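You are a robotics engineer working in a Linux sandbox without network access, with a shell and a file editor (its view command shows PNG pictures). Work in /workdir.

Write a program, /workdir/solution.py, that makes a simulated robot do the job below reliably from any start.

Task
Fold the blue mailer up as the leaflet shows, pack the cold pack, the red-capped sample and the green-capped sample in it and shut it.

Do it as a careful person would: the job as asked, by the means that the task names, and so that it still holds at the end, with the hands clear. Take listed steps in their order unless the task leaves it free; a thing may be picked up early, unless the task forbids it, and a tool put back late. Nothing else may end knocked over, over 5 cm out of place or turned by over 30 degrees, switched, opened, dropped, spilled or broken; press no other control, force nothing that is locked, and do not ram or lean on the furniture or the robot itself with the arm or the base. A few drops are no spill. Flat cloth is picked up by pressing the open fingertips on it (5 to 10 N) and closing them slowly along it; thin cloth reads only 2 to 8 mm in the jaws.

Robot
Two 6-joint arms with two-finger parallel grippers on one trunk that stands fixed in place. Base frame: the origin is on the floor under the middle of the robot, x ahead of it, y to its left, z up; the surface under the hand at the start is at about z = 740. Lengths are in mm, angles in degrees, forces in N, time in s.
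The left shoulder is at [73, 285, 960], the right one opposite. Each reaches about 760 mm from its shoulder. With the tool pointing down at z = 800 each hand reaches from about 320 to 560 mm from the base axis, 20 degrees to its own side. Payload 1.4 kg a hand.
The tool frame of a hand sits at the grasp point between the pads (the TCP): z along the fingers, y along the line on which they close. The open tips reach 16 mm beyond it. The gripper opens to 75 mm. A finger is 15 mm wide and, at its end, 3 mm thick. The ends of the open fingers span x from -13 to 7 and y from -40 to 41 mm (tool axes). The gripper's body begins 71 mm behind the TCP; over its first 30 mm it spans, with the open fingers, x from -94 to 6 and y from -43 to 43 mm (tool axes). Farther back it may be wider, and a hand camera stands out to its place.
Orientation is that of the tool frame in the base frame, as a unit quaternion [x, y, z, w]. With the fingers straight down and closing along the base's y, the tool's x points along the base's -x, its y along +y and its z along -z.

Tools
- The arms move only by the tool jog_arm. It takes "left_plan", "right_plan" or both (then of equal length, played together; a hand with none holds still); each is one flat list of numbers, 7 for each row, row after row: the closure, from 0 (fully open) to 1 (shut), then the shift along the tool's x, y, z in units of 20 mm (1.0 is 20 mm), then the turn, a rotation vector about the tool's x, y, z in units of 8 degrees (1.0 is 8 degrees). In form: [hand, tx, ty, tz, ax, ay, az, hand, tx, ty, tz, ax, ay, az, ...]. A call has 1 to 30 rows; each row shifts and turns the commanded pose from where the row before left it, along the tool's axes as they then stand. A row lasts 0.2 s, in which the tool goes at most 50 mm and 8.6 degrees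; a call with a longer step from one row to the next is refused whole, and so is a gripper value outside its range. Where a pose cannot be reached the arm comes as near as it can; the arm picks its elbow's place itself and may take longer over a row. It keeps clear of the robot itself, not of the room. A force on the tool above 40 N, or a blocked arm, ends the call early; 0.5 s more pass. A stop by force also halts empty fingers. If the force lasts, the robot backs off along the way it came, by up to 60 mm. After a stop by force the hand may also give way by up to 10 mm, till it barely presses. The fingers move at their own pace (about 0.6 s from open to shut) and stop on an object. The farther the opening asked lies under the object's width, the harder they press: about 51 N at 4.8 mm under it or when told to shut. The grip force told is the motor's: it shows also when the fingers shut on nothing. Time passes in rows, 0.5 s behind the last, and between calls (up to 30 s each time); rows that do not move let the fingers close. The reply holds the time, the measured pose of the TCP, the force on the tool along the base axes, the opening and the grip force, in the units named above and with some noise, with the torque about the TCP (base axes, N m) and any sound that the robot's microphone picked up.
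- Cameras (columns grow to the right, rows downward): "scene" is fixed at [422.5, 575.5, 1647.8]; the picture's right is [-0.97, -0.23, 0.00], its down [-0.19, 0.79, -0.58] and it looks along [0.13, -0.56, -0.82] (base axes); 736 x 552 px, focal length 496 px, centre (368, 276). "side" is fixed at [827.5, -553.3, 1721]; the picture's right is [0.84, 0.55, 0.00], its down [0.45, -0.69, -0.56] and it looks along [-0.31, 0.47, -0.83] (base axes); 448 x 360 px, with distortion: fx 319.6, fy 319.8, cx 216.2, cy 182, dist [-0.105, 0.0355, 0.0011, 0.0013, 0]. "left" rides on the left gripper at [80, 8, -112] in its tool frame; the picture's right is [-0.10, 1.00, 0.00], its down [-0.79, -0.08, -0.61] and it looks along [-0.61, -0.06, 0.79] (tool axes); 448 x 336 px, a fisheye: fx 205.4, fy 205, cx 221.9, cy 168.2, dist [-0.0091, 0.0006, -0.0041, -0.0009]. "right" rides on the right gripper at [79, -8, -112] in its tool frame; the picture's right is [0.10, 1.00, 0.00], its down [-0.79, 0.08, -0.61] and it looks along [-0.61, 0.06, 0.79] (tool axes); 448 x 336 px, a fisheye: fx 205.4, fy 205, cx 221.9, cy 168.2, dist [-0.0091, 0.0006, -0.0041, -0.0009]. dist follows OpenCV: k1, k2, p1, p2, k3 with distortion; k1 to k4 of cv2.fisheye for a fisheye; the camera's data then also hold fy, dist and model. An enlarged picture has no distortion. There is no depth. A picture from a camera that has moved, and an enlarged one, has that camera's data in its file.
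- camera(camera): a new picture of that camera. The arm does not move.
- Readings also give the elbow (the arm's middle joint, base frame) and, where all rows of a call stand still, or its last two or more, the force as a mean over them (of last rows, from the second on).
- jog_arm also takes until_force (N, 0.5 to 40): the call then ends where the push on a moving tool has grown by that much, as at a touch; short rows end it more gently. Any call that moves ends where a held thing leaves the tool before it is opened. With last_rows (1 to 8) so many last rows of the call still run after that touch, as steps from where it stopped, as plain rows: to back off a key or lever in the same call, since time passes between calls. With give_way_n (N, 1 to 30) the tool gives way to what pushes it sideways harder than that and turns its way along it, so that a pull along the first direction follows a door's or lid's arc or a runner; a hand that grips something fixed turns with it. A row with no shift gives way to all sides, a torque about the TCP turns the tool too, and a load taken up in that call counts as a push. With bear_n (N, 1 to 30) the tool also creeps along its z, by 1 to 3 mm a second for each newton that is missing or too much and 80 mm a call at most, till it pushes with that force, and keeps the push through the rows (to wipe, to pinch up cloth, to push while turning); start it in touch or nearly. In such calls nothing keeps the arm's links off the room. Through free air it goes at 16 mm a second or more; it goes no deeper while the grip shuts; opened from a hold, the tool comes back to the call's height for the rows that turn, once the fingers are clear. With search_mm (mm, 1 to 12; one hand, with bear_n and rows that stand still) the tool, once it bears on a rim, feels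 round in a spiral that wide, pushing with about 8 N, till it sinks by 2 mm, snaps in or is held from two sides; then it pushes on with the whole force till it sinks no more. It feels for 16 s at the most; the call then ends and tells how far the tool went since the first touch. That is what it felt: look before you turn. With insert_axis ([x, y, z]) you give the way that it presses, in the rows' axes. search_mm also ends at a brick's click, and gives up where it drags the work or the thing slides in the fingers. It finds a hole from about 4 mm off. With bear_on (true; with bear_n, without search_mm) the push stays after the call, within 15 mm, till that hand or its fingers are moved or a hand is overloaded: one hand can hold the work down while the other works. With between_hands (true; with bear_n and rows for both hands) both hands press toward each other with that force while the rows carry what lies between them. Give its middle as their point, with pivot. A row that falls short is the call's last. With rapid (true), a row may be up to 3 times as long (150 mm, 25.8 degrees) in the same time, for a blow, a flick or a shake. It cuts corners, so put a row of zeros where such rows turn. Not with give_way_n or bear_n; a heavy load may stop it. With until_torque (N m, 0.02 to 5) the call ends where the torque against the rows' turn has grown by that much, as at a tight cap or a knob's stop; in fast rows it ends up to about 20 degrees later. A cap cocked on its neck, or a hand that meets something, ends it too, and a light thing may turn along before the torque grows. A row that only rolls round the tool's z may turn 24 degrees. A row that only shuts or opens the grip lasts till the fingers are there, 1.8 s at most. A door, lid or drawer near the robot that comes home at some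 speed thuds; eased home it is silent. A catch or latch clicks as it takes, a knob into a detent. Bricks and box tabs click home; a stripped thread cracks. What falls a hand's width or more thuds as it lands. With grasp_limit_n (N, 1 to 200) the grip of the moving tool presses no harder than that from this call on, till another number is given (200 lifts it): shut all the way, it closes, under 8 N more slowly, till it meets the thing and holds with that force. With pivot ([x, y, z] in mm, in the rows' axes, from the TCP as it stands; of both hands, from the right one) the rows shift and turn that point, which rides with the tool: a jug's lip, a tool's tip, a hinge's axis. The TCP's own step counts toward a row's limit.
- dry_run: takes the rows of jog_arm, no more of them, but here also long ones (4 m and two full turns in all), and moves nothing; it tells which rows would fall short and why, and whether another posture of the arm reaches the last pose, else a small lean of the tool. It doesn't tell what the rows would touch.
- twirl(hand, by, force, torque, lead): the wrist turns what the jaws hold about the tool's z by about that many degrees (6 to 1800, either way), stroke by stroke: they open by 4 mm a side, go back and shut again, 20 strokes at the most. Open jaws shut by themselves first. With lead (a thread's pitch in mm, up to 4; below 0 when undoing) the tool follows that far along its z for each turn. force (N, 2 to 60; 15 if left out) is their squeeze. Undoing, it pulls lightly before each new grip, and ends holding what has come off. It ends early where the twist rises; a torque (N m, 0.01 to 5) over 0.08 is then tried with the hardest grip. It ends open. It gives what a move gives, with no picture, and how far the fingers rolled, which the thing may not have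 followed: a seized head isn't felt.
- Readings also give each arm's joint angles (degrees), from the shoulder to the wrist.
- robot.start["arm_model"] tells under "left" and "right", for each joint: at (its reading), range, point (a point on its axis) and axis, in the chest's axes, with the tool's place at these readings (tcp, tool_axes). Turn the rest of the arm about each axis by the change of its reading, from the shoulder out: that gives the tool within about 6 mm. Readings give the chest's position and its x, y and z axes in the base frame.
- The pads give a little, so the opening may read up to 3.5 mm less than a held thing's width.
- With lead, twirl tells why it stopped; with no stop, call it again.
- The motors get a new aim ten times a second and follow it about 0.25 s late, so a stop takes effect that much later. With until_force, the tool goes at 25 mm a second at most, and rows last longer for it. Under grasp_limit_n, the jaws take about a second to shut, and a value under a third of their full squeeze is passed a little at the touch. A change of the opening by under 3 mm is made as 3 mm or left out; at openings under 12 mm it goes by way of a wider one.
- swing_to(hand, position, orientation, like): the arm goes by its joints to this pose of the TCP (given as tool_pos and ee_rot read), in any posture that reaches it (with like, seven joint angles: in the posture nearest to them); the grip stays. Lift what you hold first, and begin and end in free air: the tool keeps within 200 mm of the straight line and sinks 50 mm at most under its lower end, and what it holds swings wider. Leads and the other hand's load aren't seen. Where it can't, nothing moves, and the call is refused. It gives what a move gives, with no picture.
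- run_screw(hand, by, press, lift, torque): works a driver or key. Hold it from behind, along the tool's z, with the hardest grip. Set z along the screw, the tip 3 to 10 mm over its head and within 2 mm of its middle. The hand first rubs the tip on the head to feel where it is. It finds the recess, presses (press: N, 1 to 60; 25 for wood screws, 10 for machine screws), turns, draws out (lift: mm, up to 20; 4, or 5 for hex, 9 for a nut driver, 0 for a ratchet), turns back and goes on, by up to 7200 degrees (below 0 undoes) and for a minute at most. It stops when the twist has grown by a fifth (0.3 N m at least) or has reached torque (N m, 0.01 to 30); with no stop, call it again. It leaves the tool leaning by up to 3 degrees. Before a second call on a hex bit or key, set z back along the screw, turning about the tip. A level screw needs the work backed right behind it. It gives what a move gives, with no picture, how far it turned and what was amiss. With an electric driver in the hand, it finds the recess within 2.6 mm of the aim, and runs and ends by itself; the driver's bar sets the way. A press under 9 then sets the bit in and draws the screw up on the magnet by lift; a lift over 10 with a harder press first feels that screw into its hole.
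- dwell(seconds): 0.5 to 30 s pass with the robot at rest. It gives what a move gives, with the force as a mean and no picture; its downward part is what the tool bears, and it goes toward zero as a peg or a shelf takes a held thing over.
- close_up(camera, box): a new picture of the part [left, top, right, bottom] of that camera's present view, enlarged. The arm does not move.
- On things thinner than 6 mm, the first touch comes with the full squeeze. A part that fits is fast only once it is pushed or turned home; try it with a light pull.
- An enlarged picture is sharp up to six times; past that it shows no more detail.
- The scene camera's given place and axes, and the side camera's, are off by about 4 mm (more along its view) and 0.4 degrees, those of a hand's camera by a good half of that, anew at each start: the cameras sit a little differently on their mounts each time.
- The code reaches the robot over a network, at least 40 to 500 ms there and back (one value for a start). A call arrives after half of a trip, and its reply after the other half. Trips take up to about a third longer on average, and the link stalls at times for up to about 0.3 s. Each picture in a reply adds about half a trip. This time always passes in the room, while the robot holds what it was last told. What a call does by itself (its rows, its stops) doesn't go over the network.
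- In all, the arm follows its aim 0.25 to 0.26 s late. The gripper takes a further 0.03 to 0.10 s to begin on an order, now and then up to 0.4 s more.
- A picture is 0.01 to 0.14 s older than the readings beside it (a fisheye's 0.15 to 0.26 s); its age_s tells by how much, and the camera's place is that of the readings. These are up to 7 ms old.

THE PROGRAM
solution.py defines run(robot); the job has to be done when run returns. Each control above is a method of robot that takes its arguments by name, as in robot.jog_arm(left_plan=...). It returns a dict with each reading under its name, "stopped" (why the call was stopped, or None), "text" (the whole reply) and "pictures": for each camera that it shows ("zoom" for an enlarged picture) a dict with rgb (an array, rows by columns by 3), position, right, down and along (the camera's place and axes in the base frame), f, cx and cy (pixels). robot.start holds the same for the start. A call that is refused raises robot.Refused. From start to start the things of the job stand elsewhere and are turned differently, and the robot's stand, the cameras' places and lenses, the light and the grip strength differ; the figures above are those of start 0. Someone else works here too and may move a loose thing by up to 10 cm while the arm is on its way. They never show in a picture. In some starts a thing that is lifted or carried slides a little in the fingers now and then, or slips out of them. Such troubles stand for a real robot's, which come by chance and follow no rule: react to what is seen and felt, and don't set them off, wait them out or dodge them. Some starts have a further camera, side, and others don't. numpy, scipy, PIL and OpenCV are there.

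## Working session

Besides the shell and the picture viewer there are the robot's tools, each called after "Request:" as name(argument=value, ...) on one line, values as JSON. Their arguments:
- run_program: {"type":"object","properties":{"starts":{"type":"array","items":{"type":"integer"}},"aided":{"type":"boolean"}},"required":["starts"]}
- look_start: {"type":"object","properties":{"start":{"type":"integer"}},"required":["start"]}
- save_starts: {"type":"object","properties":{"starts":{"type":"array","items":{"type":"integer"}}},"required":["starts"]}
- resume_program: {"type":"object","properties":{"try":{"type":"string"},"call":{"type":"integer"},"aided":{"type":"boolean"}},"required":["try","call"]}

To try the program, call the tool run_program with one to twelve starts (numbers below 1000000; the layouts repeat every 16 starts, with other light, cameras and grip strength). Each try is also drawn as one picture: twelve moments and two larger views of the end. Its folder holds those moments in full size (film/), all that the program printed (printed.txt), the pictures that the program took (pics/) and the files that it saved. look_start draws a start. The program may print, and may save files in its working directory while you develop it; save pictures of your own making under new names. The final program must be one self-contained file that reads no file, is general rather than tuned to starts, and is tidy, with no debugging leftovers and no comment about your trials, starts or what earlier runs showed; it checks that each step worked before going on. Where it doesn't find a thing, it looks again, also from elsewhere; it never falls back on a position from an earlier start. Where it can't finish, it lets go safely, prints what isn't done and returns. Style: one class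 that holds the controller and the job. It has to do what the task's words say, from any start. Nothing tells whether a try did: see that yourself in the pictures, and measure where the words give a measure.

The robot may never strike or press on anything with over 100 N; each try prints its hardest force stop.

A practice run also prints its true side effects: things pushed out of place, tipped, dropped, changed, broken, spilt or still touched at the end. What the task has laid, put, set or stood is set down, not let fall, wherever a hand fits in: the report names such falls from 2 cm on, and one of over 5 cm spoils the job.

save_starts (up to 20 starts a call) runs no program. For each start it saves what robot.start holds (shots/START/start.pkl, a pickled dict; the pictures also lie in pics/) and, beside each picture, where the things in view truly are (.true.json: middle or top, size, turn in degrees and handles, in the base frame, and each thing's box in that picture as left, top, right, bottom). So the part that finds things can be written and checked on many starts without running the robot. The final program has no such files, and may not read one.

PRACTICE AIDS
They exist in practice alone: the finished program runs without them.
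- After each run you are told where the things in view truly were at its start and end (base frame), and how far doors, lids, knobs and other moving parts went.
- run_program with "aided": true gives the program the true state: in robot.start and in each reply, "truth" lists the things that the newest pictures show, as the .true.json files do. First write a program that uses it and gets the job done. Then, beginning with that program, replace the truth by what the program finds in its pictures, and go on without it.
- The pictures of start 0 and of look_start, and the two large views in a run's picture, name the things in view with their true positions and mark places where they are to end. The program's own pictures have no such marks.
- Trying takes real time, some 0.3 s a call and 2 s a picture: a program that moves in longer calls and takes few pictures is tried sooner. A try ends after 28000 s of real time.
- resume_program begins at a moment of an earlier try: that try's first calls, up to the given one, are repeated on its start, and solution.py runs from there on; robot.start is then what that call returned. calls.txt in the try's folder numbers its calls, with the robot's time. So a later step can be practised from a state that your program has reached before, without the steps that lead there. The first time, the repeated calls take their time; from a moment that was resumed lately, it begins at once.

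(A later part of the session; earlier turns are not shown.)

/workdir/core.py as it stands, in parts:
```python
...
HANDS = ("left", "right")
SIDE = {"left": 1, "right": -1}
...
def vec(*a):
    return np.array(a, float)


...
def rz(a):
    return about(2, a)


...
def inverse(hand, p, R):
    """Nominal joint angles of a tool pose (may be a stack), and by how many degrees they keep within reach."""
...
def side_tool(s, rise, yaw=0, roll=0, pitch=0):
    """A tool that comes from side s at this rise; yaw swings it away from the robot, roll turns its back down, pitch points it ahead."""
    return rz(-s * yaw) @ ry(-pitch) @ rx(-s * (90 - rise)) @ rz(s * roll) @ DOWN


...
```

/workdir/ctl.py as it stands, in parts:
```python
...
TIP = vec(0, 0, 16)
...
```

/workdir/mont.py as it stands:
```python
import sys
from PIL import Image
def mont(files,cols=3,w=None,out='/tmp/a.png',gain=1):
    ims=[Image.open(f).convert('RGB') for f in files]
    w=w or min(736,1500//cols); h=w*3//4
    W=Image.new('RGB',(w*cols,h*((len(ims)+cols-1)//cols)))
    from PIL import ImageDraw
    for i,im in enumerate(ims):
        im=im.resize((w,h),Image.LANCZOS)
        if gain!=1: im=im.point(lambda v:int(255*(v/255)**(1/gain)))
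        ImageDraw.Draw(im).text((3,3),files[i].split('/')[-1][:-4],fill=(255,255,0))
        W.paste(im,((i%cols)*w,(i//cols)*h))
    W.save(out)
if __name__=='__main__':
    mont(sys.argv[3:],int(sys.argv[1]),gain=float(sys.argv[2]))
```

```bash
cd /workdir
cat > t4.py <<'E'
from ctl import *
L=[(435,-135,-4),(337,86,-7),(335,-49,0),(399,-39,0),(438,99,0),(388,-52,-5),(399,61,0),(435,43,-5),(389,47,-3),(387,34,-2),(349,61,0),(389,-4,-3),(349,-89,0),(387,-120,-7),(337,50,4)]
def room(h,lay,P,R):
    B=rz(lay[2]); R=B@R; p=vec(lay[0],lay[1],740)+B@vec(*P)-R@TIP
    return inverse(h,p,R)[1]
if __name__=='__main__':
  for roll in (90,-90):
    for r in (0,15,30,45,60):
        o=[]
        for h in HANDS:
            e=SIDE[h]; R=side_tool(e,r,roll=roll)
            o.append(' '.join('%3d'%min(room(h,l,P,R) for P in ((95,e*150,144),(45,e*88,144),(65,e*35,144))) for l in L))
        print(roll,r,'cam up %.1f'%R[2,0],o[0],'|',o[1])
E
python3 t4.py; ls runs/00[6-9]*/ runs/01[0-2]*/ | grep -v "calls\|film\|pics\|printed\|solution\|log" | tr '\n' ' '
```

```text
90 0 cam up 1.0 -62 -46 -62 -62 -180 -64 -61 -229 -61 -61 -61 -61 -62 -62 -61 | -131 -62 -61 -61 -62 -61 -62 -62 -62 -62 -62 -62 -39 -61 -62
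90 15 cam up 1.0 -28 -13 -27 -20 -49 -14  -1 -74  -3   5   6  -3 -33 -25   0 | -34 -40  10   7 -28  -1 -24 -27 -27 -23 -28 -14  -2  -2 -20
90 30 cam up 0.9 -11   6 -10  -3  -4   1  16  -4  14  16  20   8 -16  -8   9 |  -2 -26  16  15 -11   9  -7  -9 -10  -6 -11   0  15  15  -4
90 45 cam up 0.7  -4  16  -4   1   6   4  19   5  20  16  18  10  -9  -2  10 |   8 -18  14  14  -5  10  -2  -3  -4  -1  -5   4  23  22   0
90 60 cam up 0.5  -2  21  -4   1  10   4  15   8  16  13  14   8  -8  -1   7 |  13 -16  11  12  -3   8  -1  -2  -3   0  -4   3  19  18   0
-90 0 cam up -1.0   6 -62   0  -1 -129 -63 -61 -179 -62 -61 -62 -61   5   3 -61 | -81  -2 -62 -61   6 -61   1   3   2   0   2 -61 -62 -62 -61
-90 15 cam up -1.0  16 -25  13  13 -37  13  -5 -52  -7   0  -9  13  16  14   1 | -31  20  -5   2  16   7  14  14  14  13  14  13 -18 -15  13
-90 30 cam up -0.9  30   0  29  28  -3  28  15  -3  13  19  14  27  31  29  22 |  -2  34  17  21  30  25  29  29  29  29  29  28   6   9  28
-90 45 cam up -0.7   0  14  44  35   6  29  21   4  20  24  26  27  46  30  32 |   8  49  28  24  27  31  37  38  42  40  45  36  20  22  40
-90 60 cam up -0.5 -160  21  37  27  10  22  21   6  20  23  28  23  36  -4  34 |  12  45  30  23 -56  29  27  26  32  31  36  30  25  24  33
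runs/006_start6/: h0.png h1.png v01_ax0g0.png v02_ax0g0t.png v03_ax0g1.png v04_ax0g1t.png v05_ax1g0.png v06_ax1g0t.png  runs/007_start6/: v01_push.png v02_lift.png v03_end.png  runs/008_start6/: v01_10_0_4.png v02_10_60_4.png v03_25_60_4.png v04_45_60_4.png v05_25_60_10.png v06_45_60_12.png v07_60_60_12.png  runs/009_start6/: v01_10.png v02_20.png v03_30.png v04_125.png v05_110.png v06_95.png v07_80.png v08_70.png  runs/010_start6/: v01_under.png v02_a45.png v03_a90.png v04_a135.png  runs/011_start6/:  runs/012_start6/: 
```

```bash
cd /workdir; python3 mont.py 3 1.8 runs/006_start6/v0*.png; python3 -c "
from PIL import Image; print(Image.open('/tmp/a.png').size)"
```

```text
(1500, 750)
```

View /tmp/a.png

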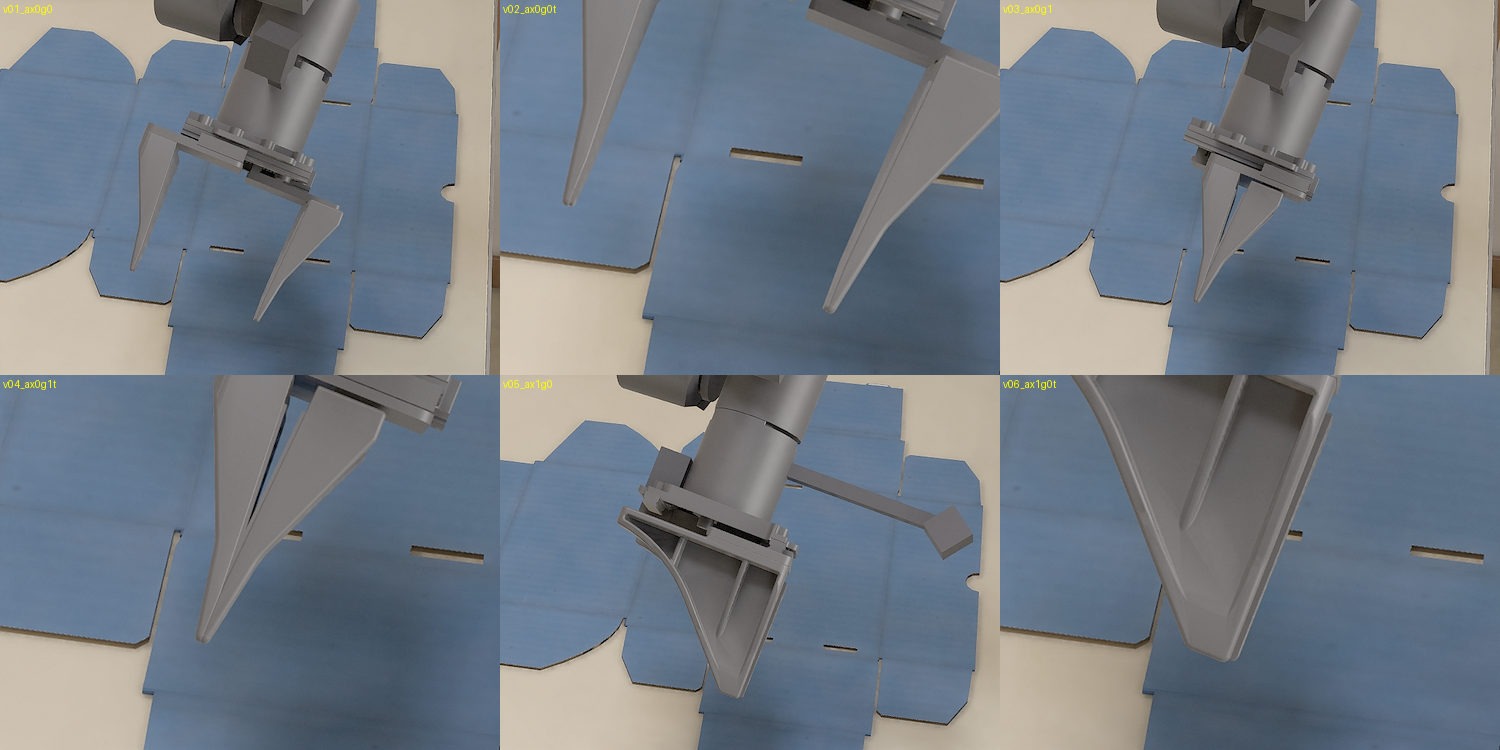

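```bash
cd /workdir; python3 -c "
from PIL import Image
a=Image.open('runs/002_start1/leaf.png'); print(a.size)
b=Image.open('runs/002_start1/samp.png'); print(b.size)
"; python3 mont.py 2 1.5 runs/002_start1/leaf.png runs/002_start1/samp.png runs/002_start1/leaf3.png runs/002_start1/leaf4.png
```

```text
(736, 552)
(736, 552)
```

View /tmp/a.png

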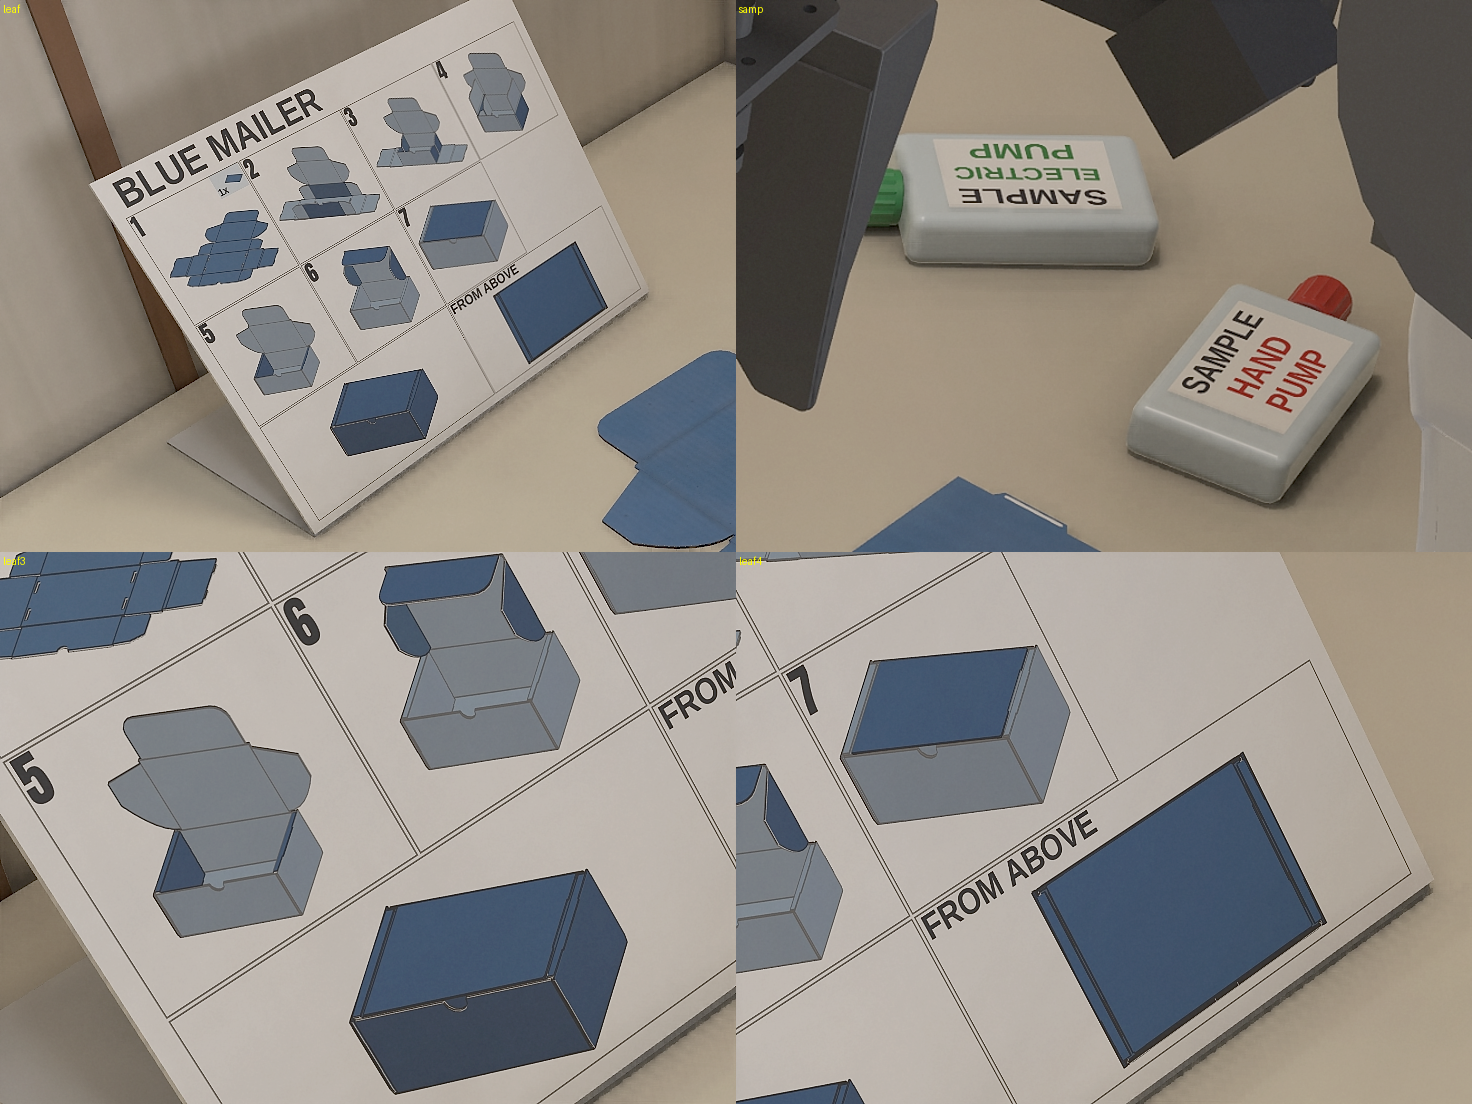

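```bash
cd /workdir
cat > t5.py <<'E'
from t4 import *
def cs(a): return np.cos(np.radians(a)),np.sin(np.radians(a))
def tuck(l,t,rho,y): return (65-121*cs(l)[1]-rho*cs(l+t)[1],y,74.4+121*cs(l)[0]+rho*cs(l+t)[0])
def show(tag,f):
    print(tag,' | '.join(' '.join('%3d'%max(-99,min(room(h,l,P,R) for P,R in f(SIDE[h]))) for l in L) for h in HANDS))
for r in (20,35):
    for p in (30,42): show(f'wing r{r} p{p}',lambda e:[(P,rx(-e*(90-r))@side_tool(e,90,pitch=p)) for P in ((80,e*140,140),(10,e*88,140),(65,e*35,140))])
for roll in (-90,90):
  for r in (30,45,60,75):
    base=lambda e,th:ry(-th)@side_tool(e,r,roll=roll)
    show(f'hold {roll} r{r}',lambda e:[(tuck(0,0,45,e*50),base(e,0)),(tuck(0,0,85,e*70),base(e,0))])
    show(f'fold {roll} r{r}',lambda e:[(tuck(-5,t,45,e*50),base(e,t-5)) for t in (30,60,95)])
    show(f'shut {roll} r{r}',lambda e:[(tuck(l,t,30,e*30),base(e,th)) for l,t,th in ((0,60,-5),(25,110,-5),(68,110,34),(90,90,30))])
E
python3 t5.py
```

```text
wing r20 p30  40  17  17  31  21  35  24  24  24  26  18  30  24  36  10 |  20  15  15  27  36  21  31  31  26  26  21  24  20  21  21
wing r20 p42  28  14   7  17  30  20  19  31  20  19   8  18  12  23   1 |  27   7   4  19  24  12  17  19  13  13  10  13   9  11  11
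wing r35 p30  54  31  23  37  35  40  35  37  36  34  23  36  30  48  16 |  34  23  20  34  51  26  38  41  32  32  27  29  25  28  27
wing r35 p42  49  17  15  27  33  30  23  36  23  22  11  25  23  39   6 |  29  18   9  23  42  16  29  32  24  23  19  19  12  15  18
hold -90 r30  -2   0  35  32  -6  29  12  -6  11  17  18  24  37  28  29 |  -5  43  23  18  24  27  34  34  35  33  35  31  10  11  32
fold -90 r30  10 -22 -13  -4  -5  -3 -11  -2 -11 -11 -23  -8  -5   4 -29 |  -8  -8 -26 -10   6 -16  -2   0  -6  -7  -9 -11 -25 -21 -11
shut -90 r30  27   7  14  25  19  26  15  21  16  15   4  20  21  34   0 |  19  18   2  16  36  10  27  29  22  21  18  16   3   6  16
hold -90 r45 -99   2  28  16 -11  10   6 -47   5   9  13  11  28 -46  21 |  -6  38  16   9 -77  16  17  16  23  21  27  19   9   8  23
fold -90 r45  10 -31 -11  -4 -10  -4 -15  -6 -15 -14 -28 -10  -3   4 -30 | -13  -4 -30 -13   6 -18  -2   0  -5  -7  -8 -11 -32 -27 -11
shut -90 r45 -75   4  22  30  13  29  16  12  17  17   6  23  32  19   5 |  14  32   5  19   9  14  34  33  30  27  26  21   3   7  22
hold -90 r60 -99   0  11 -34 -51 -69  -2 -99  -3  -1   6  -6   5 -99  11 | -14  16   8  -2 -99   5 -63 -96   0   1   7   4   4   3   6
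fold -90 r60  13 -33  -6  -1 -11  -1 -14  -6 -14 -13 -24  -7   1   7 -23 | -15   1 -24 -11  10 -14   1   3   0  -3  -3  -8 -30 -25  -6
shut -90 r60 -99   8  25  13   5   8  14  -1  13  15  14  14  21 -99  15 |   8  29  14  15 -99  21  10  -1  18  18  23  20   9  13  21
hold -90 r75 -99  -3 -17 -99 -99 -99 -26 -99 -31 -34  -2 -99 -99 -99   0 | -55 -45   0 -51 -99  -9 -99 -99 -99 -99 -69 -49  -2  -4 -44
fold -90 r75 -58 -26   0   4  -8   3  -9  -3  -9  -7 -16  -2   7  12 -13 | -11   9 -15  -6  10  -8   7   9   5   3   3  -1 -21 -17   0
shut -90 r75 -99  10   5 -80  -7 -99   2 -68   1   1  11  -6 -56 -99  14 |   0   1  12   0 -99   6 -99 -99 -54 -26  -2   0  11   9   1
hold 90 r30  -9   4  -7   0   0   4  17   3  16  21  22  12 -13  -5  14 |   0 -23  20  19  -9  14  -4  -7  -7  -3  -8   4  13  15   0
fold 90 r30  -1  -4  -5   3   7   5   0  10   1   0  -7   2  -5   0 -13 |   4 -12 -10   1  -1  -4   1   0   0   0  -2  -1  -7  -5  -2
shut 90 r30 -18  21 -19 -11  23  -5  17  23  19  12  13   3 -26 -15  -1 |  23 -36  10  10 -19   3 -15 -18 -19 -14 -20  -6  15  17 -12
hold 90 r45  -2   6  -2   3   0   7  12  -1  11  15  17  13  -7   0  13 |   0 -16  18  15  -3  13   0  -1  -2   1  -3   6  12  12   3
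fold 90 r45   1 -14 -11  -1   0   0  -6   2  -6  -6 -16  -4  -4   3 -22 |  -2 -10 -19  -6   0 -11   0   1  -4  -5  -7  -7 -17 -14  -8
shut 90 r45 -10  12 -12  -4  18   0  14  19  15  11   8   5 -17  -8   1 |  19 -28   5  10 -11   4  -8 -10 -11  -7 -13  -1   8  11  -6
hold 90 r60 -99   4  -1   3  -6   6   5 -15   4   7  11   7  -6  -4  10 |  -3 -15  13   7 -38  11   0   0  -1   1  -2   5   8   8   2
fold 90 r60   0 -24 -13  -4  -6  -3 -12  -3 -12 -12 -25  -8  -5   1 -30 |  -9 -13 -28 -11   0 -17  -2   0  -6  -7  -9 -11 -27 -22 -11
shut 90 r60 -39   7 -14  -5  12  -2   9  10  10   6   5   1 -16  -6  -5 |  13 -27   0   5  -8   0  -8  -9 -11  -9 -14  -5   5   8  -9
hold 90 r75 -99   0  -4  -9 -22 -26  -4 -82  -4  -3   3  -6  -8 -99   5 | -11 -16   4  -4 -99   1 -16 -48  -3  -1  -4   0   2   1   0
fold 90 r75  -2 -32 -10  -4 -10  -4 -15  -6 -15 -14 -28  -9  -9  -1 -29 | -14 -18 -29 -13  -3 -18  -2  -3  -5  -6  -7 -11 -33 -27 -10
shut 90 r75 -99   7 -22 -12   3  -8   1  -1   2  -1  -4  -5 -24 -56 -15 |   6 -36  -9  -1 -99  -8 -14 -15 -18 -16 -21 -12   1   1 -16
```

```bash
cd /workdir && ls && cat core.py && cat geo.py
```

```text
__pycache__
calls.sh
core.py
ctl.py
e1.py
fing.py
fitfk.py
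geo.py
geo0.py
id1.py
id2.py
id3.py
id4.py
id5.py
id6.py
ik1.py
job.py
kin.py
last.sh
lib0.py
mont.py
pics
rect.py
runs
shots
solution.py
start0
t1.py
t2.py
t3.py
t4.py
t5.py
vis0.py
import cv2
import numpy as np
from scipy.optimize import least_squares
from scipy.spatial.transform import Rotation

HANDS = ("left", "right")
SIDE = {"left": 1, "right": -1}
TABLE = 740.0


def vec(*a):
    return np.array(a, float)


def turn(v):
    """Rotation matrix of a rotation vector in radians."""
    return cv2.Rodrigues(np.asarray(v, float))[0]


def log_turn(R):
    return Rotation.from_matrix(R).as_rotvec()


def about(axis, degrees):
    """Rotation (or a stack of them) about a coordinate axis."""
    a = np.radians(degrees)
    c, s = np.cos(a), np.sin(a)
    i, j = (axis + 1) % 3, (axis + 2) % 3
    R = np.zeros(np.shape(a) + (3, 3))
    R[..., axis, axis] = 1
    R[..., i, i] = R[..., j, j] = c
    R[..., j, i], R[..., i, j] = s, -s
    return R


def rx(a):
    return about(0, a)


def ry(a):
    return about(1, a)


def rz(a):
    return about(2, a)


def apply(R, v):
    return (R @ np.asarray(v, float)[..., None])[..., 0]


DOWN = np.diag([-1.0, 1.0, -1.0])

# Arm: joint axes and links with the upper arm upright and the forearm and the tool pointing ahead.
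AXES = (2, 1, 1, 1, 2, 0)
LINKS = vec([20, 0, 41], [0, 0, 264], [245, 0, 60], [74, 0, 0], [35.3, 0, 0], [131, 0, -44])
FLANGE = vec([0, 0, 1], [0, 1, 0], [-1, 0, 0])
LOW, HIGH = vec(-148, -88, -88, -88, -88, -118), vec(148, 118, 85, 88, 88, 118)


def forward(hand, q, joints=False):
    """Nominal tool pose at the joint angles q (degrees; may be a stack)."""
    p, R, places = vec(60, 300 * SIDE[hand], 919), np.eye(3), []
    for i in range(6):
        R = R @ about(AXES[i], q[..., i])
        p = p + R @ LINKS[i]
        places.append(p)
    return (p, R @ FLANGE, places) if joints else (p, R @ FLANGE)


def inverse(hand, p, R):
    """Nominal joint angles of a tool pose (may be a stack), and by how many degrees they keep within reach."""
    w = p - apply(R, (44, 0, 166.3)) - (60, 300 * SIDE[hand], 960)
    yaw = np.degrees(np.arctan2(w[..., 1], w[..., 0]))
    M = rz(-yaw) @ R @ FLANGE.T
    pitch = np.arctan2(-M[..., 2, 0], M[..., 0, 0])
    pitch = np.where(pitch < -2, pitch + 2 * np.pi, pitch)
    sway = np.degrees(np.arcsin(np.clip(M[..., 1, 0], -1, 1)))
    roll = np.degrees(np.arctan2(-M[..., 1, 2], M[..., 1, 1]))
    out, up = np.hypot(w[..., 0], w[..., 1]) - 20 - 74 * np.cos(pitch), w[..., 2] + 74 * np.sin(pitch)
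    fore = np.hypot(245, 60)
    c = (out ** 2 + up ** 2 - 264 ** 2 - fore ** 2) / (2 * 264 * fore)
    bend = np.arccos(np.clip(c, -1, 1))
    shoulder = np.degrees(np.arctan2(out, up) - np.arctan2(fore * np.sin(bend), 264 + fore * np.cos(bend)))
    elbow = np.degrees(bend - np.arctan2(245, 60))
    q = np.stack([yaw, shoulder, elbow, np.degrees(pitch) - shoulder - elbow, sway, roll], -1)
    room = np.minimum(np.minimum(q - LOW, HIGH - q).min(-1), np.where(c < 1, np.degrees(bend) - 12, -12 - 500 * (c - 1)))
    return q, room


GAIN = vec(80, 80, 80, 10, 10, 10) * 1000 * np.pi / 180


def levers(hand, q, point):
    """Torque at each joint (N mm) for each unit of force and torque at a point of the tool."""
    p, R, places, axes = vec(60, 300 * SIDE[hand], 919), np.eye(3), [], []
    for i in range(6):
        R = R @ about(AXES[i], q[..., i])
        places.append(p + 0 * R[..., 0])
        axes.append(R[..., AXES[i]])
        p = p + R @ LINKS[i]
    p = p + apply(R @ FLANGE, point)
    return np.stack([np.concatenate([np.cross(a, p - o), a], -1) for a, o in zip(axes, places)], -2)


def side_tool(s, rise, yaw=0, roll=0, pitch=0):
    """A tool that comes from side s at this rise; yaw swings it away from the robot, roll turns its back down, pitch points it ahead."""
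    return rz(-s * yaw) @ ry(-pitch) @ rx(-s * (90 - rise)) @ rz(s * roll) @ DOWN


def extent(R, n):
    """How far the shut fingertips stand out from their middle along n."""
    return 5.75 * abs(R[:, 0] @ n) + 2 * abs(R[:, 1] @ n)


UP = vec(0, 0, 1)
# The blank: each panel's parent, its crease (a point and the axis) and its outline, as it lies flat.
PANELS = {"floor": (None, None, None, [(-61.5, -98.3), (61.5, -98.3), (61.5, 98.3), (-61.5, 98.3)]),
          "front": ("floor", (-61.5, 0), (0, 1), [(-61.5, 95.6), (-134.4, 95.6), (-134.4, 11), (-126.6, 7.8), (-123.4, 0), (-126.6, -7.8), (-134.4, -11), (-134.4, -95.6), (-61.5, -95.6)]),
          "back": ("floor", (61.5, 0), (0, -1), [(61.5, -95.6), (134.5, -95.6), (134.5, 95.6), (61.5, 95.6)]),
          "lid": ("back", (134.5, 0), (0, -1), [(134.5, -88), (255.5, -88), (255.5, 88), (134.5, 88)]),
          "tuck": ("lid", (255.5, 0), (0, -1), [(255.5, -83.6), (300, -83.6), (316, -77), (322.4, -61), (322.4, 61), (316, 77), (300, 83.6), (255.5, 83.6)])}
for _s in (1, -1):
    for _name, _parent, _y, _edge in (
            ("front ear", "front", 95, [(-65, 95), (-69, 152.4), (-116, 152.4), (-130.4, 127.6), (-132.8, 95)]),
            ("back ear", "back", 95, [(132.8, 95), (130.4, 127.6), (116, 152.4), (69, 152.4), (65, 95)]),
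            ("wing", "lid", 88, [(248.8, 88), (226.8, 152.4), (189.6, 152.4), (167, 135.6), (151, 119.6), (142, 105.6), (138.4, 88)]),
            ("outer", "floor", 98.3, [(62.8, 98.3), (62.8, 171.3), (-62.8, 171.3), (-62.8, 98.3)]),
            ("top", ("outer", _s), 171.3, [(60, 171.3), (60, 178), (-60, 178), (-60, 171.3)]),
            ("inner", ("top", _s), 178, [(59, 178), (56, 250), (-56, 250), (-59, 178)])):
        PANELS[_name, _s] = (_parent, (0, _y * _s), (_s, 0), [(x, y * _s) for x, y in _edge[::_s]])


def lie(panel, folds):
    """Rotation and shift that take a panel's middle plane from the flat blank to its place in the box frame."""
    parent, point, axis, _ = PANELS[panel]
    if parent is None:
        return np.eye(3), vec(0, 0, 1.5)
    R, t = lie(parent, folds)
    Q, o = turn(vec(*axis, 0) * np.radians(folds.get(panel, 0))), vec(*point, 0)
    return R @ Q, t + R @ (o - Q @ o)
from core import *
from scipy.spatial import cKDTree
from functools import lru_cache
@lru_cache(None)
def hand_cloud(h,gap):
    P=[];N=[]
    def add(n,*p): P.append(p); N.append(n)
    for f in (1,-1):
        for z in (16,11,5,-2,-9,-16,-23,-29,-35,-40,-45,-52,-62):
            xb=np.interp(-z,(-16,35,45,52),(-5.5,-52,-70,-95)); t=np.interp(-z,(-16,13,55),(2,6,23))
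            for x in np.linspace(xb,6,max(2,int((6-xb)/8))):
                for y in (0,t): add('tip' if z>0 else 'fing',x,f*(gap/2+y),z,0)
    for x in np.linspace(-94,6,11):
        for y in np.linspace(-43,43,10):
            for z in (-62,-74,-86): add('body',x,y,z,0)
    for z in np.arange(-100,-170,-15): add('motor',-44,0,z,30)
    for x in np.arange(-20,75,8): add('stalk',x,8*SIDE[h],-114,6)
    add('cam',82,8*SIDE[h],-114,17)
    return np.array(P),np.array(N)
def cloud(h,p,R,gap,q):
    P,N=hand_cloud(h,round(gap/3)*3); W=np.c_[p+(P[:,:3]-(0,0,16))@R.T,P[:,3]]
    t,_,pl=forward(h,q,True); off=p-R[:,2]*16-t; A=[];M=[]
    for a,b,r,n in ((pl[0],pl[1],42,'upper'),(pl[1],pl[2],38,'fore'),(pl[2],pl[3],40,'wrist')):
        for u in np.linspace(0,1,10): A.append([*(a+(b-a)*u+off),r]); M.append(n)
    return np.r_[W,A],np.r_[N,M]
def between(a,b):
    (A,an),(B,bn)=a,b; D=np.linalg.norm(A[:,None,:3]-B[None,:,:3],axis=2)-A[:,None,3]-B[None,:,3]; i,j=np.unravel_index(D.argmin(),D.shape)
    return D[i,j],f'{an[i]}/{bn[j]}'
def to_panel(L,panel,folds):
    Q,t=lie(panel,folds); u=(L[:,:3]-t)@Q; V=np.array(PANELS[panel][3],float); E=np.roll(V,-1,0)-V
    w=u[:,None,:2]-V; k=np.clip((w*E).sum(2)/(E*E).sum(1),0,1); d=np.linalg.norm(w-k[...,None]*E,axis=2).min(1)
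    inside=(((V[:,1]>u[:,1:2])!=(V[:,1]+E[:,1]>u[:,1:2]))&(u[:,:1]<V[:,0]+(u[:,1:2]-V[:,1])/(E[:,1]+1e-9)*E[:,0])).sum(1)%2==1
    return np.hypot(np.where(inside,0,d),np.maximum(abs(u[:,2])-1.5,0))-L[:,3]
def near(a,c,B,folds,limit=6,tips=False):
    A,N=a; L=np.c_[(A[:,:3]-c)@B,A[:,3]]; keep=np.ones(len(N),bool) if tips else N!='tip'; L,N=L[keep],N[keep]; o={}
    z=L[:,2]-L[:,3]
    if z.min()<limit: o['table/'+N[z.argmin()]]=z.min()
    for k in PANELS:
        d=to_panel(L,k,folds)
        if d.min()<limit: o[(k if isinstance(k,str) else k[0]+'+-'[k[1]<0])+'/'+N[d.argmin()]]=d.min()
    return o
```

```bash
cd /workdir && cat ctl.py
```

```text
from core import *
import vis0, pickle, os, sys, re
from PIL import Image
np.set_printoptions(precision=1, suppress=True, linewidth=200)
TIP = vec(0, 0, 16)
class Trouble(Exception): pass
def frame(cam): return np.array([cam['right'],cam['down'],cam['along']]).T
def tool(z,x=(-1,0,0),y=None):
    z=vec(*z);z/=np.linalg.norm(z)
    if y is not None: x=np.cross(y,z)
    x=vec(*x);x=x-z*(x@z);x/=np.linalg.norm(x)
    return np.array([x,np.cross(z,x),z]).T
def sag(hand,q):
    p,R,pl=forward(hand,q,True)
    g=np.zeros(q.shape); c=p+apply(R,(-40,0,-90)); yaw=rz(q[...,0])
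    ax=yaw[...,:,1]
    g[...,3]=np.sum(np.cross(c-pl[2],(0,0,-1))*ax,-1)/150
    g[...,4]=np.sum(np.cross(c-pl[3],(0,0,-1))*(yaw@ry(q[...,1:4].sum(-1)))[...,:,2],-1)/150
    return g
class Control:
    def __init__(s,robot):
        s.robot=robot; s.now=robot.start
        s.cal={h:np.zeros(22) for h in HANDS}
        s.friction={h:vec(.22,.9,.55,.5,.5,.45) for h in HANDS}; s.bias={h:np.zeros(6) for h in HANDS}
        s.want={};s.slip={};s.aim={};s.gap={};s.goal={};s.push={}
        if 'left_tool_pos' in s.now:
          for h in HANDS: s.resync(h); s.gap[h]=75.
    def reading(s,h): return vec(*s.now[h+'_tool_pos']),Rotation.from_quat(s.now[h+'_ee_rot']).as_matrix()
    def angles(s,h): return inverse(h,*s.reading(h))[0]
    def resync(s,h):
        s.push[h]=np.zeros(6); s.aim[h]=s.reading(h); s.want[h]=s.angles(h); s.slip[h]=np.zeros(6); s.goal[h]=s.model(h,s.want[h],s.slip[h])
    def model(s,h,q,slip,x=None):
        x=s.cal[h] if x is None else x
        p,R=forward(h,q+x[:6]+x[18]*sag(h,q)-slip*x[[19,20,20,21,21,21]]); Q=turn(np.radians(x[9:12])); o=vec(400,0,TABLE)
        R=Q@R
        return apply(Q,p-o)+o+x[6:9]+apply(R,TIP),R
    def pose(s,h): return s.model(h,s.angles(h),s.slip[h])
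    def solve(s,h,p,R):
        x=s.cal[h]; Q=turn(np.radians(x[9:12])); o=vec(400,0,TABLE)
        q,_=inverse(h,apply(Q.T,p-apply(R,TIP)-o-x[6:9])+o,Q.T@R)
        q=q-x[:6]-x[18]*sag(h,q)
        return q,np.minimum(_+8,inverse(h,*forward(h,q))[1])
    def swing(s,h,p,R):
        q,room=s.solve(h,p,R); a,B=forward(h,q)
        s.now=s.robot.swing_to(hand=h,position=a.tolist(),orientation=Rotation.from_matrix(B).as_quat().tolist())
        s.push[h]=np.zeros(6); s.aim[h]=(a,B); s.want[h]=q; s.slip[h]=np.clip((q-s.angles(h))/s.friction[h],-1,1); s.goal[h]=(p,R)
    def state(s,h): return (*s.goal[h],s.gap[h],s.push[h])
    def rows(s,speed,last,paths):
        dense={h:[] for h in paths}
        for k in range(max(map(len,paths.values()))):
            nxt={h:v[min(k,len(v)-1)] for h,v in paths.items()}
            w={h:log_turn(last[h][1].T@nxt[h][1]) for h in paths}
            n=max(1,*(int(np.ceil(max(np.linalg.norm(nxt[h][0]-last[h][0])/(speed*.2),np.linalg.norm(nxt[h][3][:3]-last[h][3][:3])/2.5,np.degrees(np.linalg.norm(w[h]))/min(6,speed/5))-1e-6)) for h in paths))
            for h in paths:
                a,b=last[h],nxt[h]
                dense[h]+=[(a[0]+(b[0]-a[0])*t,a[1]@turn(w[h]*t),a[2]+(b[2]-a[2])*t,a[3]+(b[3]-a[3])*t) for t in np.arange(1,n+1)/n]
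            last=nxt
        return dense
    def move(s,speed=150,grip=None,tries=2,**paths):
        "paths: per hand a list of (tip, R, gap, wrench)"
        for h in HANDS: s.push[h]=np.r_[s.push[h],np.zeros(6)][:6]
        paths={h:[(*k[:3],np.r_[k[3] if len(k)>3 else [],np.zeros(6)][:6]) for k in v] for h,v in paths.items()}
        dense=s.rows(speed,{h:s.state(h) for h in paths},paths)
        plans={};states={}
        for h,v in dense.items():
            q,room=s.solve(h,np.array([k[0] for k in v]),np.array([k[1] for k in v]))
            if room.min()<1: raise Trouble(f'{h} hand out of reach {room.min():.0f} {v[room.argmin()][0]} {q[room.argmin()]}')
            q=q+apply(levers(h,q,TIP),np.array([k[3] for k in v]))/GAIN
            want,slip,(p,R)=s.want[h],s.slip[h],s.aim[h]; plans[h]=[]; states[h]=[]
            for qk,k in zip(q,v):
                slip=np.clip(slip+(qk-want)/.15,-1,1); want=qk
                a,B=forward(h,np.clip(qk+slip*(s.friction[h]+s.cal[h][[19,20,20,21,21,21]])+s.bias[h],LOW,HIGH))
                d=R.T@(a-p); w=log_turn(R.T@B)
                d*=min(1,49/(np.linalg.norm(d)+1e-9)); w*=min(1,np.radians(8.5)/(np.linalg.norm(w)+1e-9))
                plans[h].append([1-k[2]/75,*(d/20),*(np.degrees(w)/8)]); p,R=p+R@d,R@turn(w)
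                states[h].append((want,slip,(p,R),k))
        s.audit(states)
        n=len(plans[h]); size=int(np.ceil(n/np.ceil(n/30)))
        for i in range(0,n,size):
            s.now=s.robot.jog_arm(**{h+'_plan':[float(x) for r in v[i:i+size] for x in r] for h,v in plans.items()},**({'grasp_limit_n':grip} if grip else {}))
            s.heard()
            if s.now['stopped']:
                row=re.search(r'row (\d+)',s.now['stopped']); at=min(n-1,i+(int(row[1])-1 if row else 0))
                rest={h:dense[h][at:] if h in dense else [s.state(h)] for h in HANDS}
                for h in HANDS: s.resync(h); s.gap[h]=rest[h][0][2]
                if not tries: raise Trouble('stopped: '+s.now['stopped'])
                return s.move(speed,grip,tries-1,**rest)
            for h in plans:
                s.want[h],s.slip[h],s.aim[h],k=states[h][min(i+size,n)-1]; s.goal[h]=k[:2]; s.gap[h]=k[2]; s.push[h]=k[3]
    def fit_arm(s,h,q,slip,pos,Rc,mp,mR):
        def res(x):
            p,R=s.model(h,q,slip,x); Rt=Rc@(turn(np.radians(x[15:18]))@mR).T; pt=pos+apply(Rt,TIP-mp-x[12:15])
            return np.r_[((pt-p)/.6).ravel(),(np.degrees(log_turn(Rt@R.transpose(0,2,1)))/.15).ravel(),(x-x0)/sd]
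        x0=np.r_[np.zeros(18),.6,.18,.05,.08]; sd=np.r_[[3]*6,[6]*3,[1]*3,[4]*3,[.3]*3,.4,.06,.04,.04]
        r=least_squares(res,x0,loss='soft_l1',f_scale=2); s.cal[h]=r.x
        return r.fun[:len(q)*3].reshape(-1,3).std(0)*.6
SH={'right front ear':'rfe','left front ear':'lfe','right back ear':'rbe','left back ear':'lbe','front wall':'F','back wall':'B','left outer wall':'lo','right outer wall':'ro','left wall top':'lt','right wall top':'rt','left inner wall':'li','right inner wall':'ri','lid':'lid','tuck flap':'tuck','left lid wing':'lw','right lid wing':'rw'}
class Dev(Control):
    def __init__(s,robot,load=None):
        super().__init__(robot); s.n=0; s.log=open('log.txt','w')
        s.cams=dict(robot.start['pictures'])
        if load: s.__dict__.update(pickle.load(open(load,'rb')))
        else: s.box()
    def save(s,name):
        pickle.dump({k:v for k,v in s.__dict__.items() if k not in('robot','log','n')},open(name+'.pkl','wb')); print('saved',name,'t',s.now['time_s'])
    folds={}; shown={}
    def heard(s):
        if s.now['stopped']: print('STOP',[(h,s.now[h+'_force'],s.now[h+'_ft_torque'],s.angles(h),s.B.T@(s.pose(h)[0]-s.c)) for h in HANDS],file=s.log,flush=True)
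        for l in s.now['text'].split('\n'):
            if l.strip() and not l.startswith(('time_s','left_','right_','chest','left joints allow','right joints allow','truth')): print('  >>',s.now['time_s'],l[:250],file=s.log,flush=True)
    def audit(s,states):
        import geo
        real=cmd=(999,''); n=len(next(iter(states.values())))
        for i in sorted({*range(0,n,3),n-1}):
            st={h:states[h][i][2:] if h in states else (s.aim[h],(*s.goal[h],s.gap[h])) for h in HANDS}
            real=min(real,geo.between(*[geo.cloud(h,*k[:3],s.solve(h,*k[:2])[0]) for h,(a,k) in st.items()]))
            cmd=min(cmd,geo.between(*[geo.cloud(h,a[0]+a[1]@TIP,a[1],k[2],inverse(h,*a)[0]) for h,(a,k) in st.items()]))
        if min(real,cmd)[0]<40: print(f'  hands {real[0]:.0f} {real[1]} cmd {cmd[0]:.0f} {cmd[1]}',file=s.log,flush=True)
        if real[0]<2: raise Trouble('hands would meet '+real[1])
    def things(s): return {x['name']:x for x in s.now.get('truth',[])}
    def box(s):
        m=s.things().get('blue mailer')
        if not m: return
        t=s.things(); P=[(0,0)]; Q=[m['centre'][:2]]
        for k,p in (('front wall',(-61.5,0)),('back wall',(61.5,0)),('left outer wall',(0,98.3)),('right outer wall',(0,-98.3))):
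            if 'blue mailer '+k in t: P.append(p); Q.append(t['blue mailer '+k]['pivot'][:2])
        P,Q=np.array(P)@(1,1j),np.array(Q)@(1,1j); w=((Q-Q.mean())*(P-P.mean()).conj()).sum()+3000*np.exp(1j*np.radians(m['yaw']+90)); w/=abs(w); c=Q.mean()-w*P.mean()
        s.c=vec(c.real,c.imag,740); s.B=rz(np.degrees(np.angle(w)))
    def K(s,p,R,gap=0,finger=0,F=(0,0,0),T=(0,0,0)):
        R=s.B@R; return s.c+s.B@vec(*p)-R[:,1]*finger*gap/2,R,gap,np.r_[s.B@vec(*F),s.B@vec(*T)]
    def force(s,h):
        q=s.angles(h); w=1/(s.friction[h]*GAIN); return np.linalg.lstsq(levers(h,q,TIP)[:,:3]*w[:,None],(inverse(h,*s.aim[h])[0]-q)*GAIN*w,rcond=None)[0]
    def say(s,tag='',hands=HANDS):
        t=s.things(); m=t.get('blue mailer',{}); o=f"{s.now['time_s']:.0f} {tag}"
        for h in hands:
            p,R=s.pose(h); o+=f" {h[0]}{s.B.T@(p-s.c)} e{p-s.goal[h][0]} F{s.force(h)}"
        o+=' '+' '.join(f"{v}={t['blue mailer '+k]['now']:.0f}" for k,v in SH.items() if 'blue mailer '+k in t and abs(t['blue mailer '+k]['now']-s.shown.get(k,0))>1.5)
        s.shown={**s.shown,**{k:t['blue mailer '+k]['now'] for k in SH if 'blue mailer '+k in t and abs(t['blue mailer '+k]['now']-s.shown.get(k,0))>1.5}}
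        if m: o+=f" box{np.array(m['centre']).astype(int)} {m['yaw']+90:.0f} t{m.get('tilt')}"
        print(o,file=s.log,flush=True)
    def cu(s,n,P=(0,0,30),w=200,c='scene'):
        cam=s.cams[c]; P=s.c+s.B@vec(*P); u,v=vis0.project(cam,P); w=w*cam['f']/((P-cam['position'])@cam['along'])
        H,Wd=cam['rgb'].shape[:2]
        r=s.robot.close_up(camera=c,box=[max(0,int(u-w)),max(0,int(v-w*.75)),min(Wd,int(u+w)),min(H,int(v+w*.75))])
        s.n+=1; Image.fromarray(r['pictures']['zoom']['rgb']).save(f'v{s.n:02d}_{n}.png')
    def snap(s,n,c):
        r=s.robot.camera(camera=c); s.n+=1; Image.fromarray(r['pictures'][c]['rgb']).save(f'v{s.n:02d}_{n}.png')
    def oldcal(s,run):
        st,log=pickle.load(open(f'/workdir/runs/{run}.pkl','rb'))
        for h in HANDS:
            D=[]
            for e in log:
                if 'fit' not in e or e['h']!=h: continue
                r=e['r'];p=np.array(r[h+'_tool_pos']);R=Rotation.from_quat(r[h+'_ee_rot']).as_matrix()
                q=inverse(h,p,R)[0]; qc=inverse(h,*e['cmd'])[0]; c=e['pic']
                D.append((q,np.clip((qc-q)/s.friction[h],-1,1),e['fit'][0],e['fit'][1],R.T@(c['position']-p),R.T@frame(c)))
            q,sl,pos,Rc,mp,mR=map(np.array,zip(*D))
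            print(h,s.fit_arm(h,q,sl,pos,Rc,mp.mean(0),Rotation.from_matrix(mR).mean().as_matrix()),s.cal[h].round(2).tolist(),file=s.log)
            s.resync(h)
```

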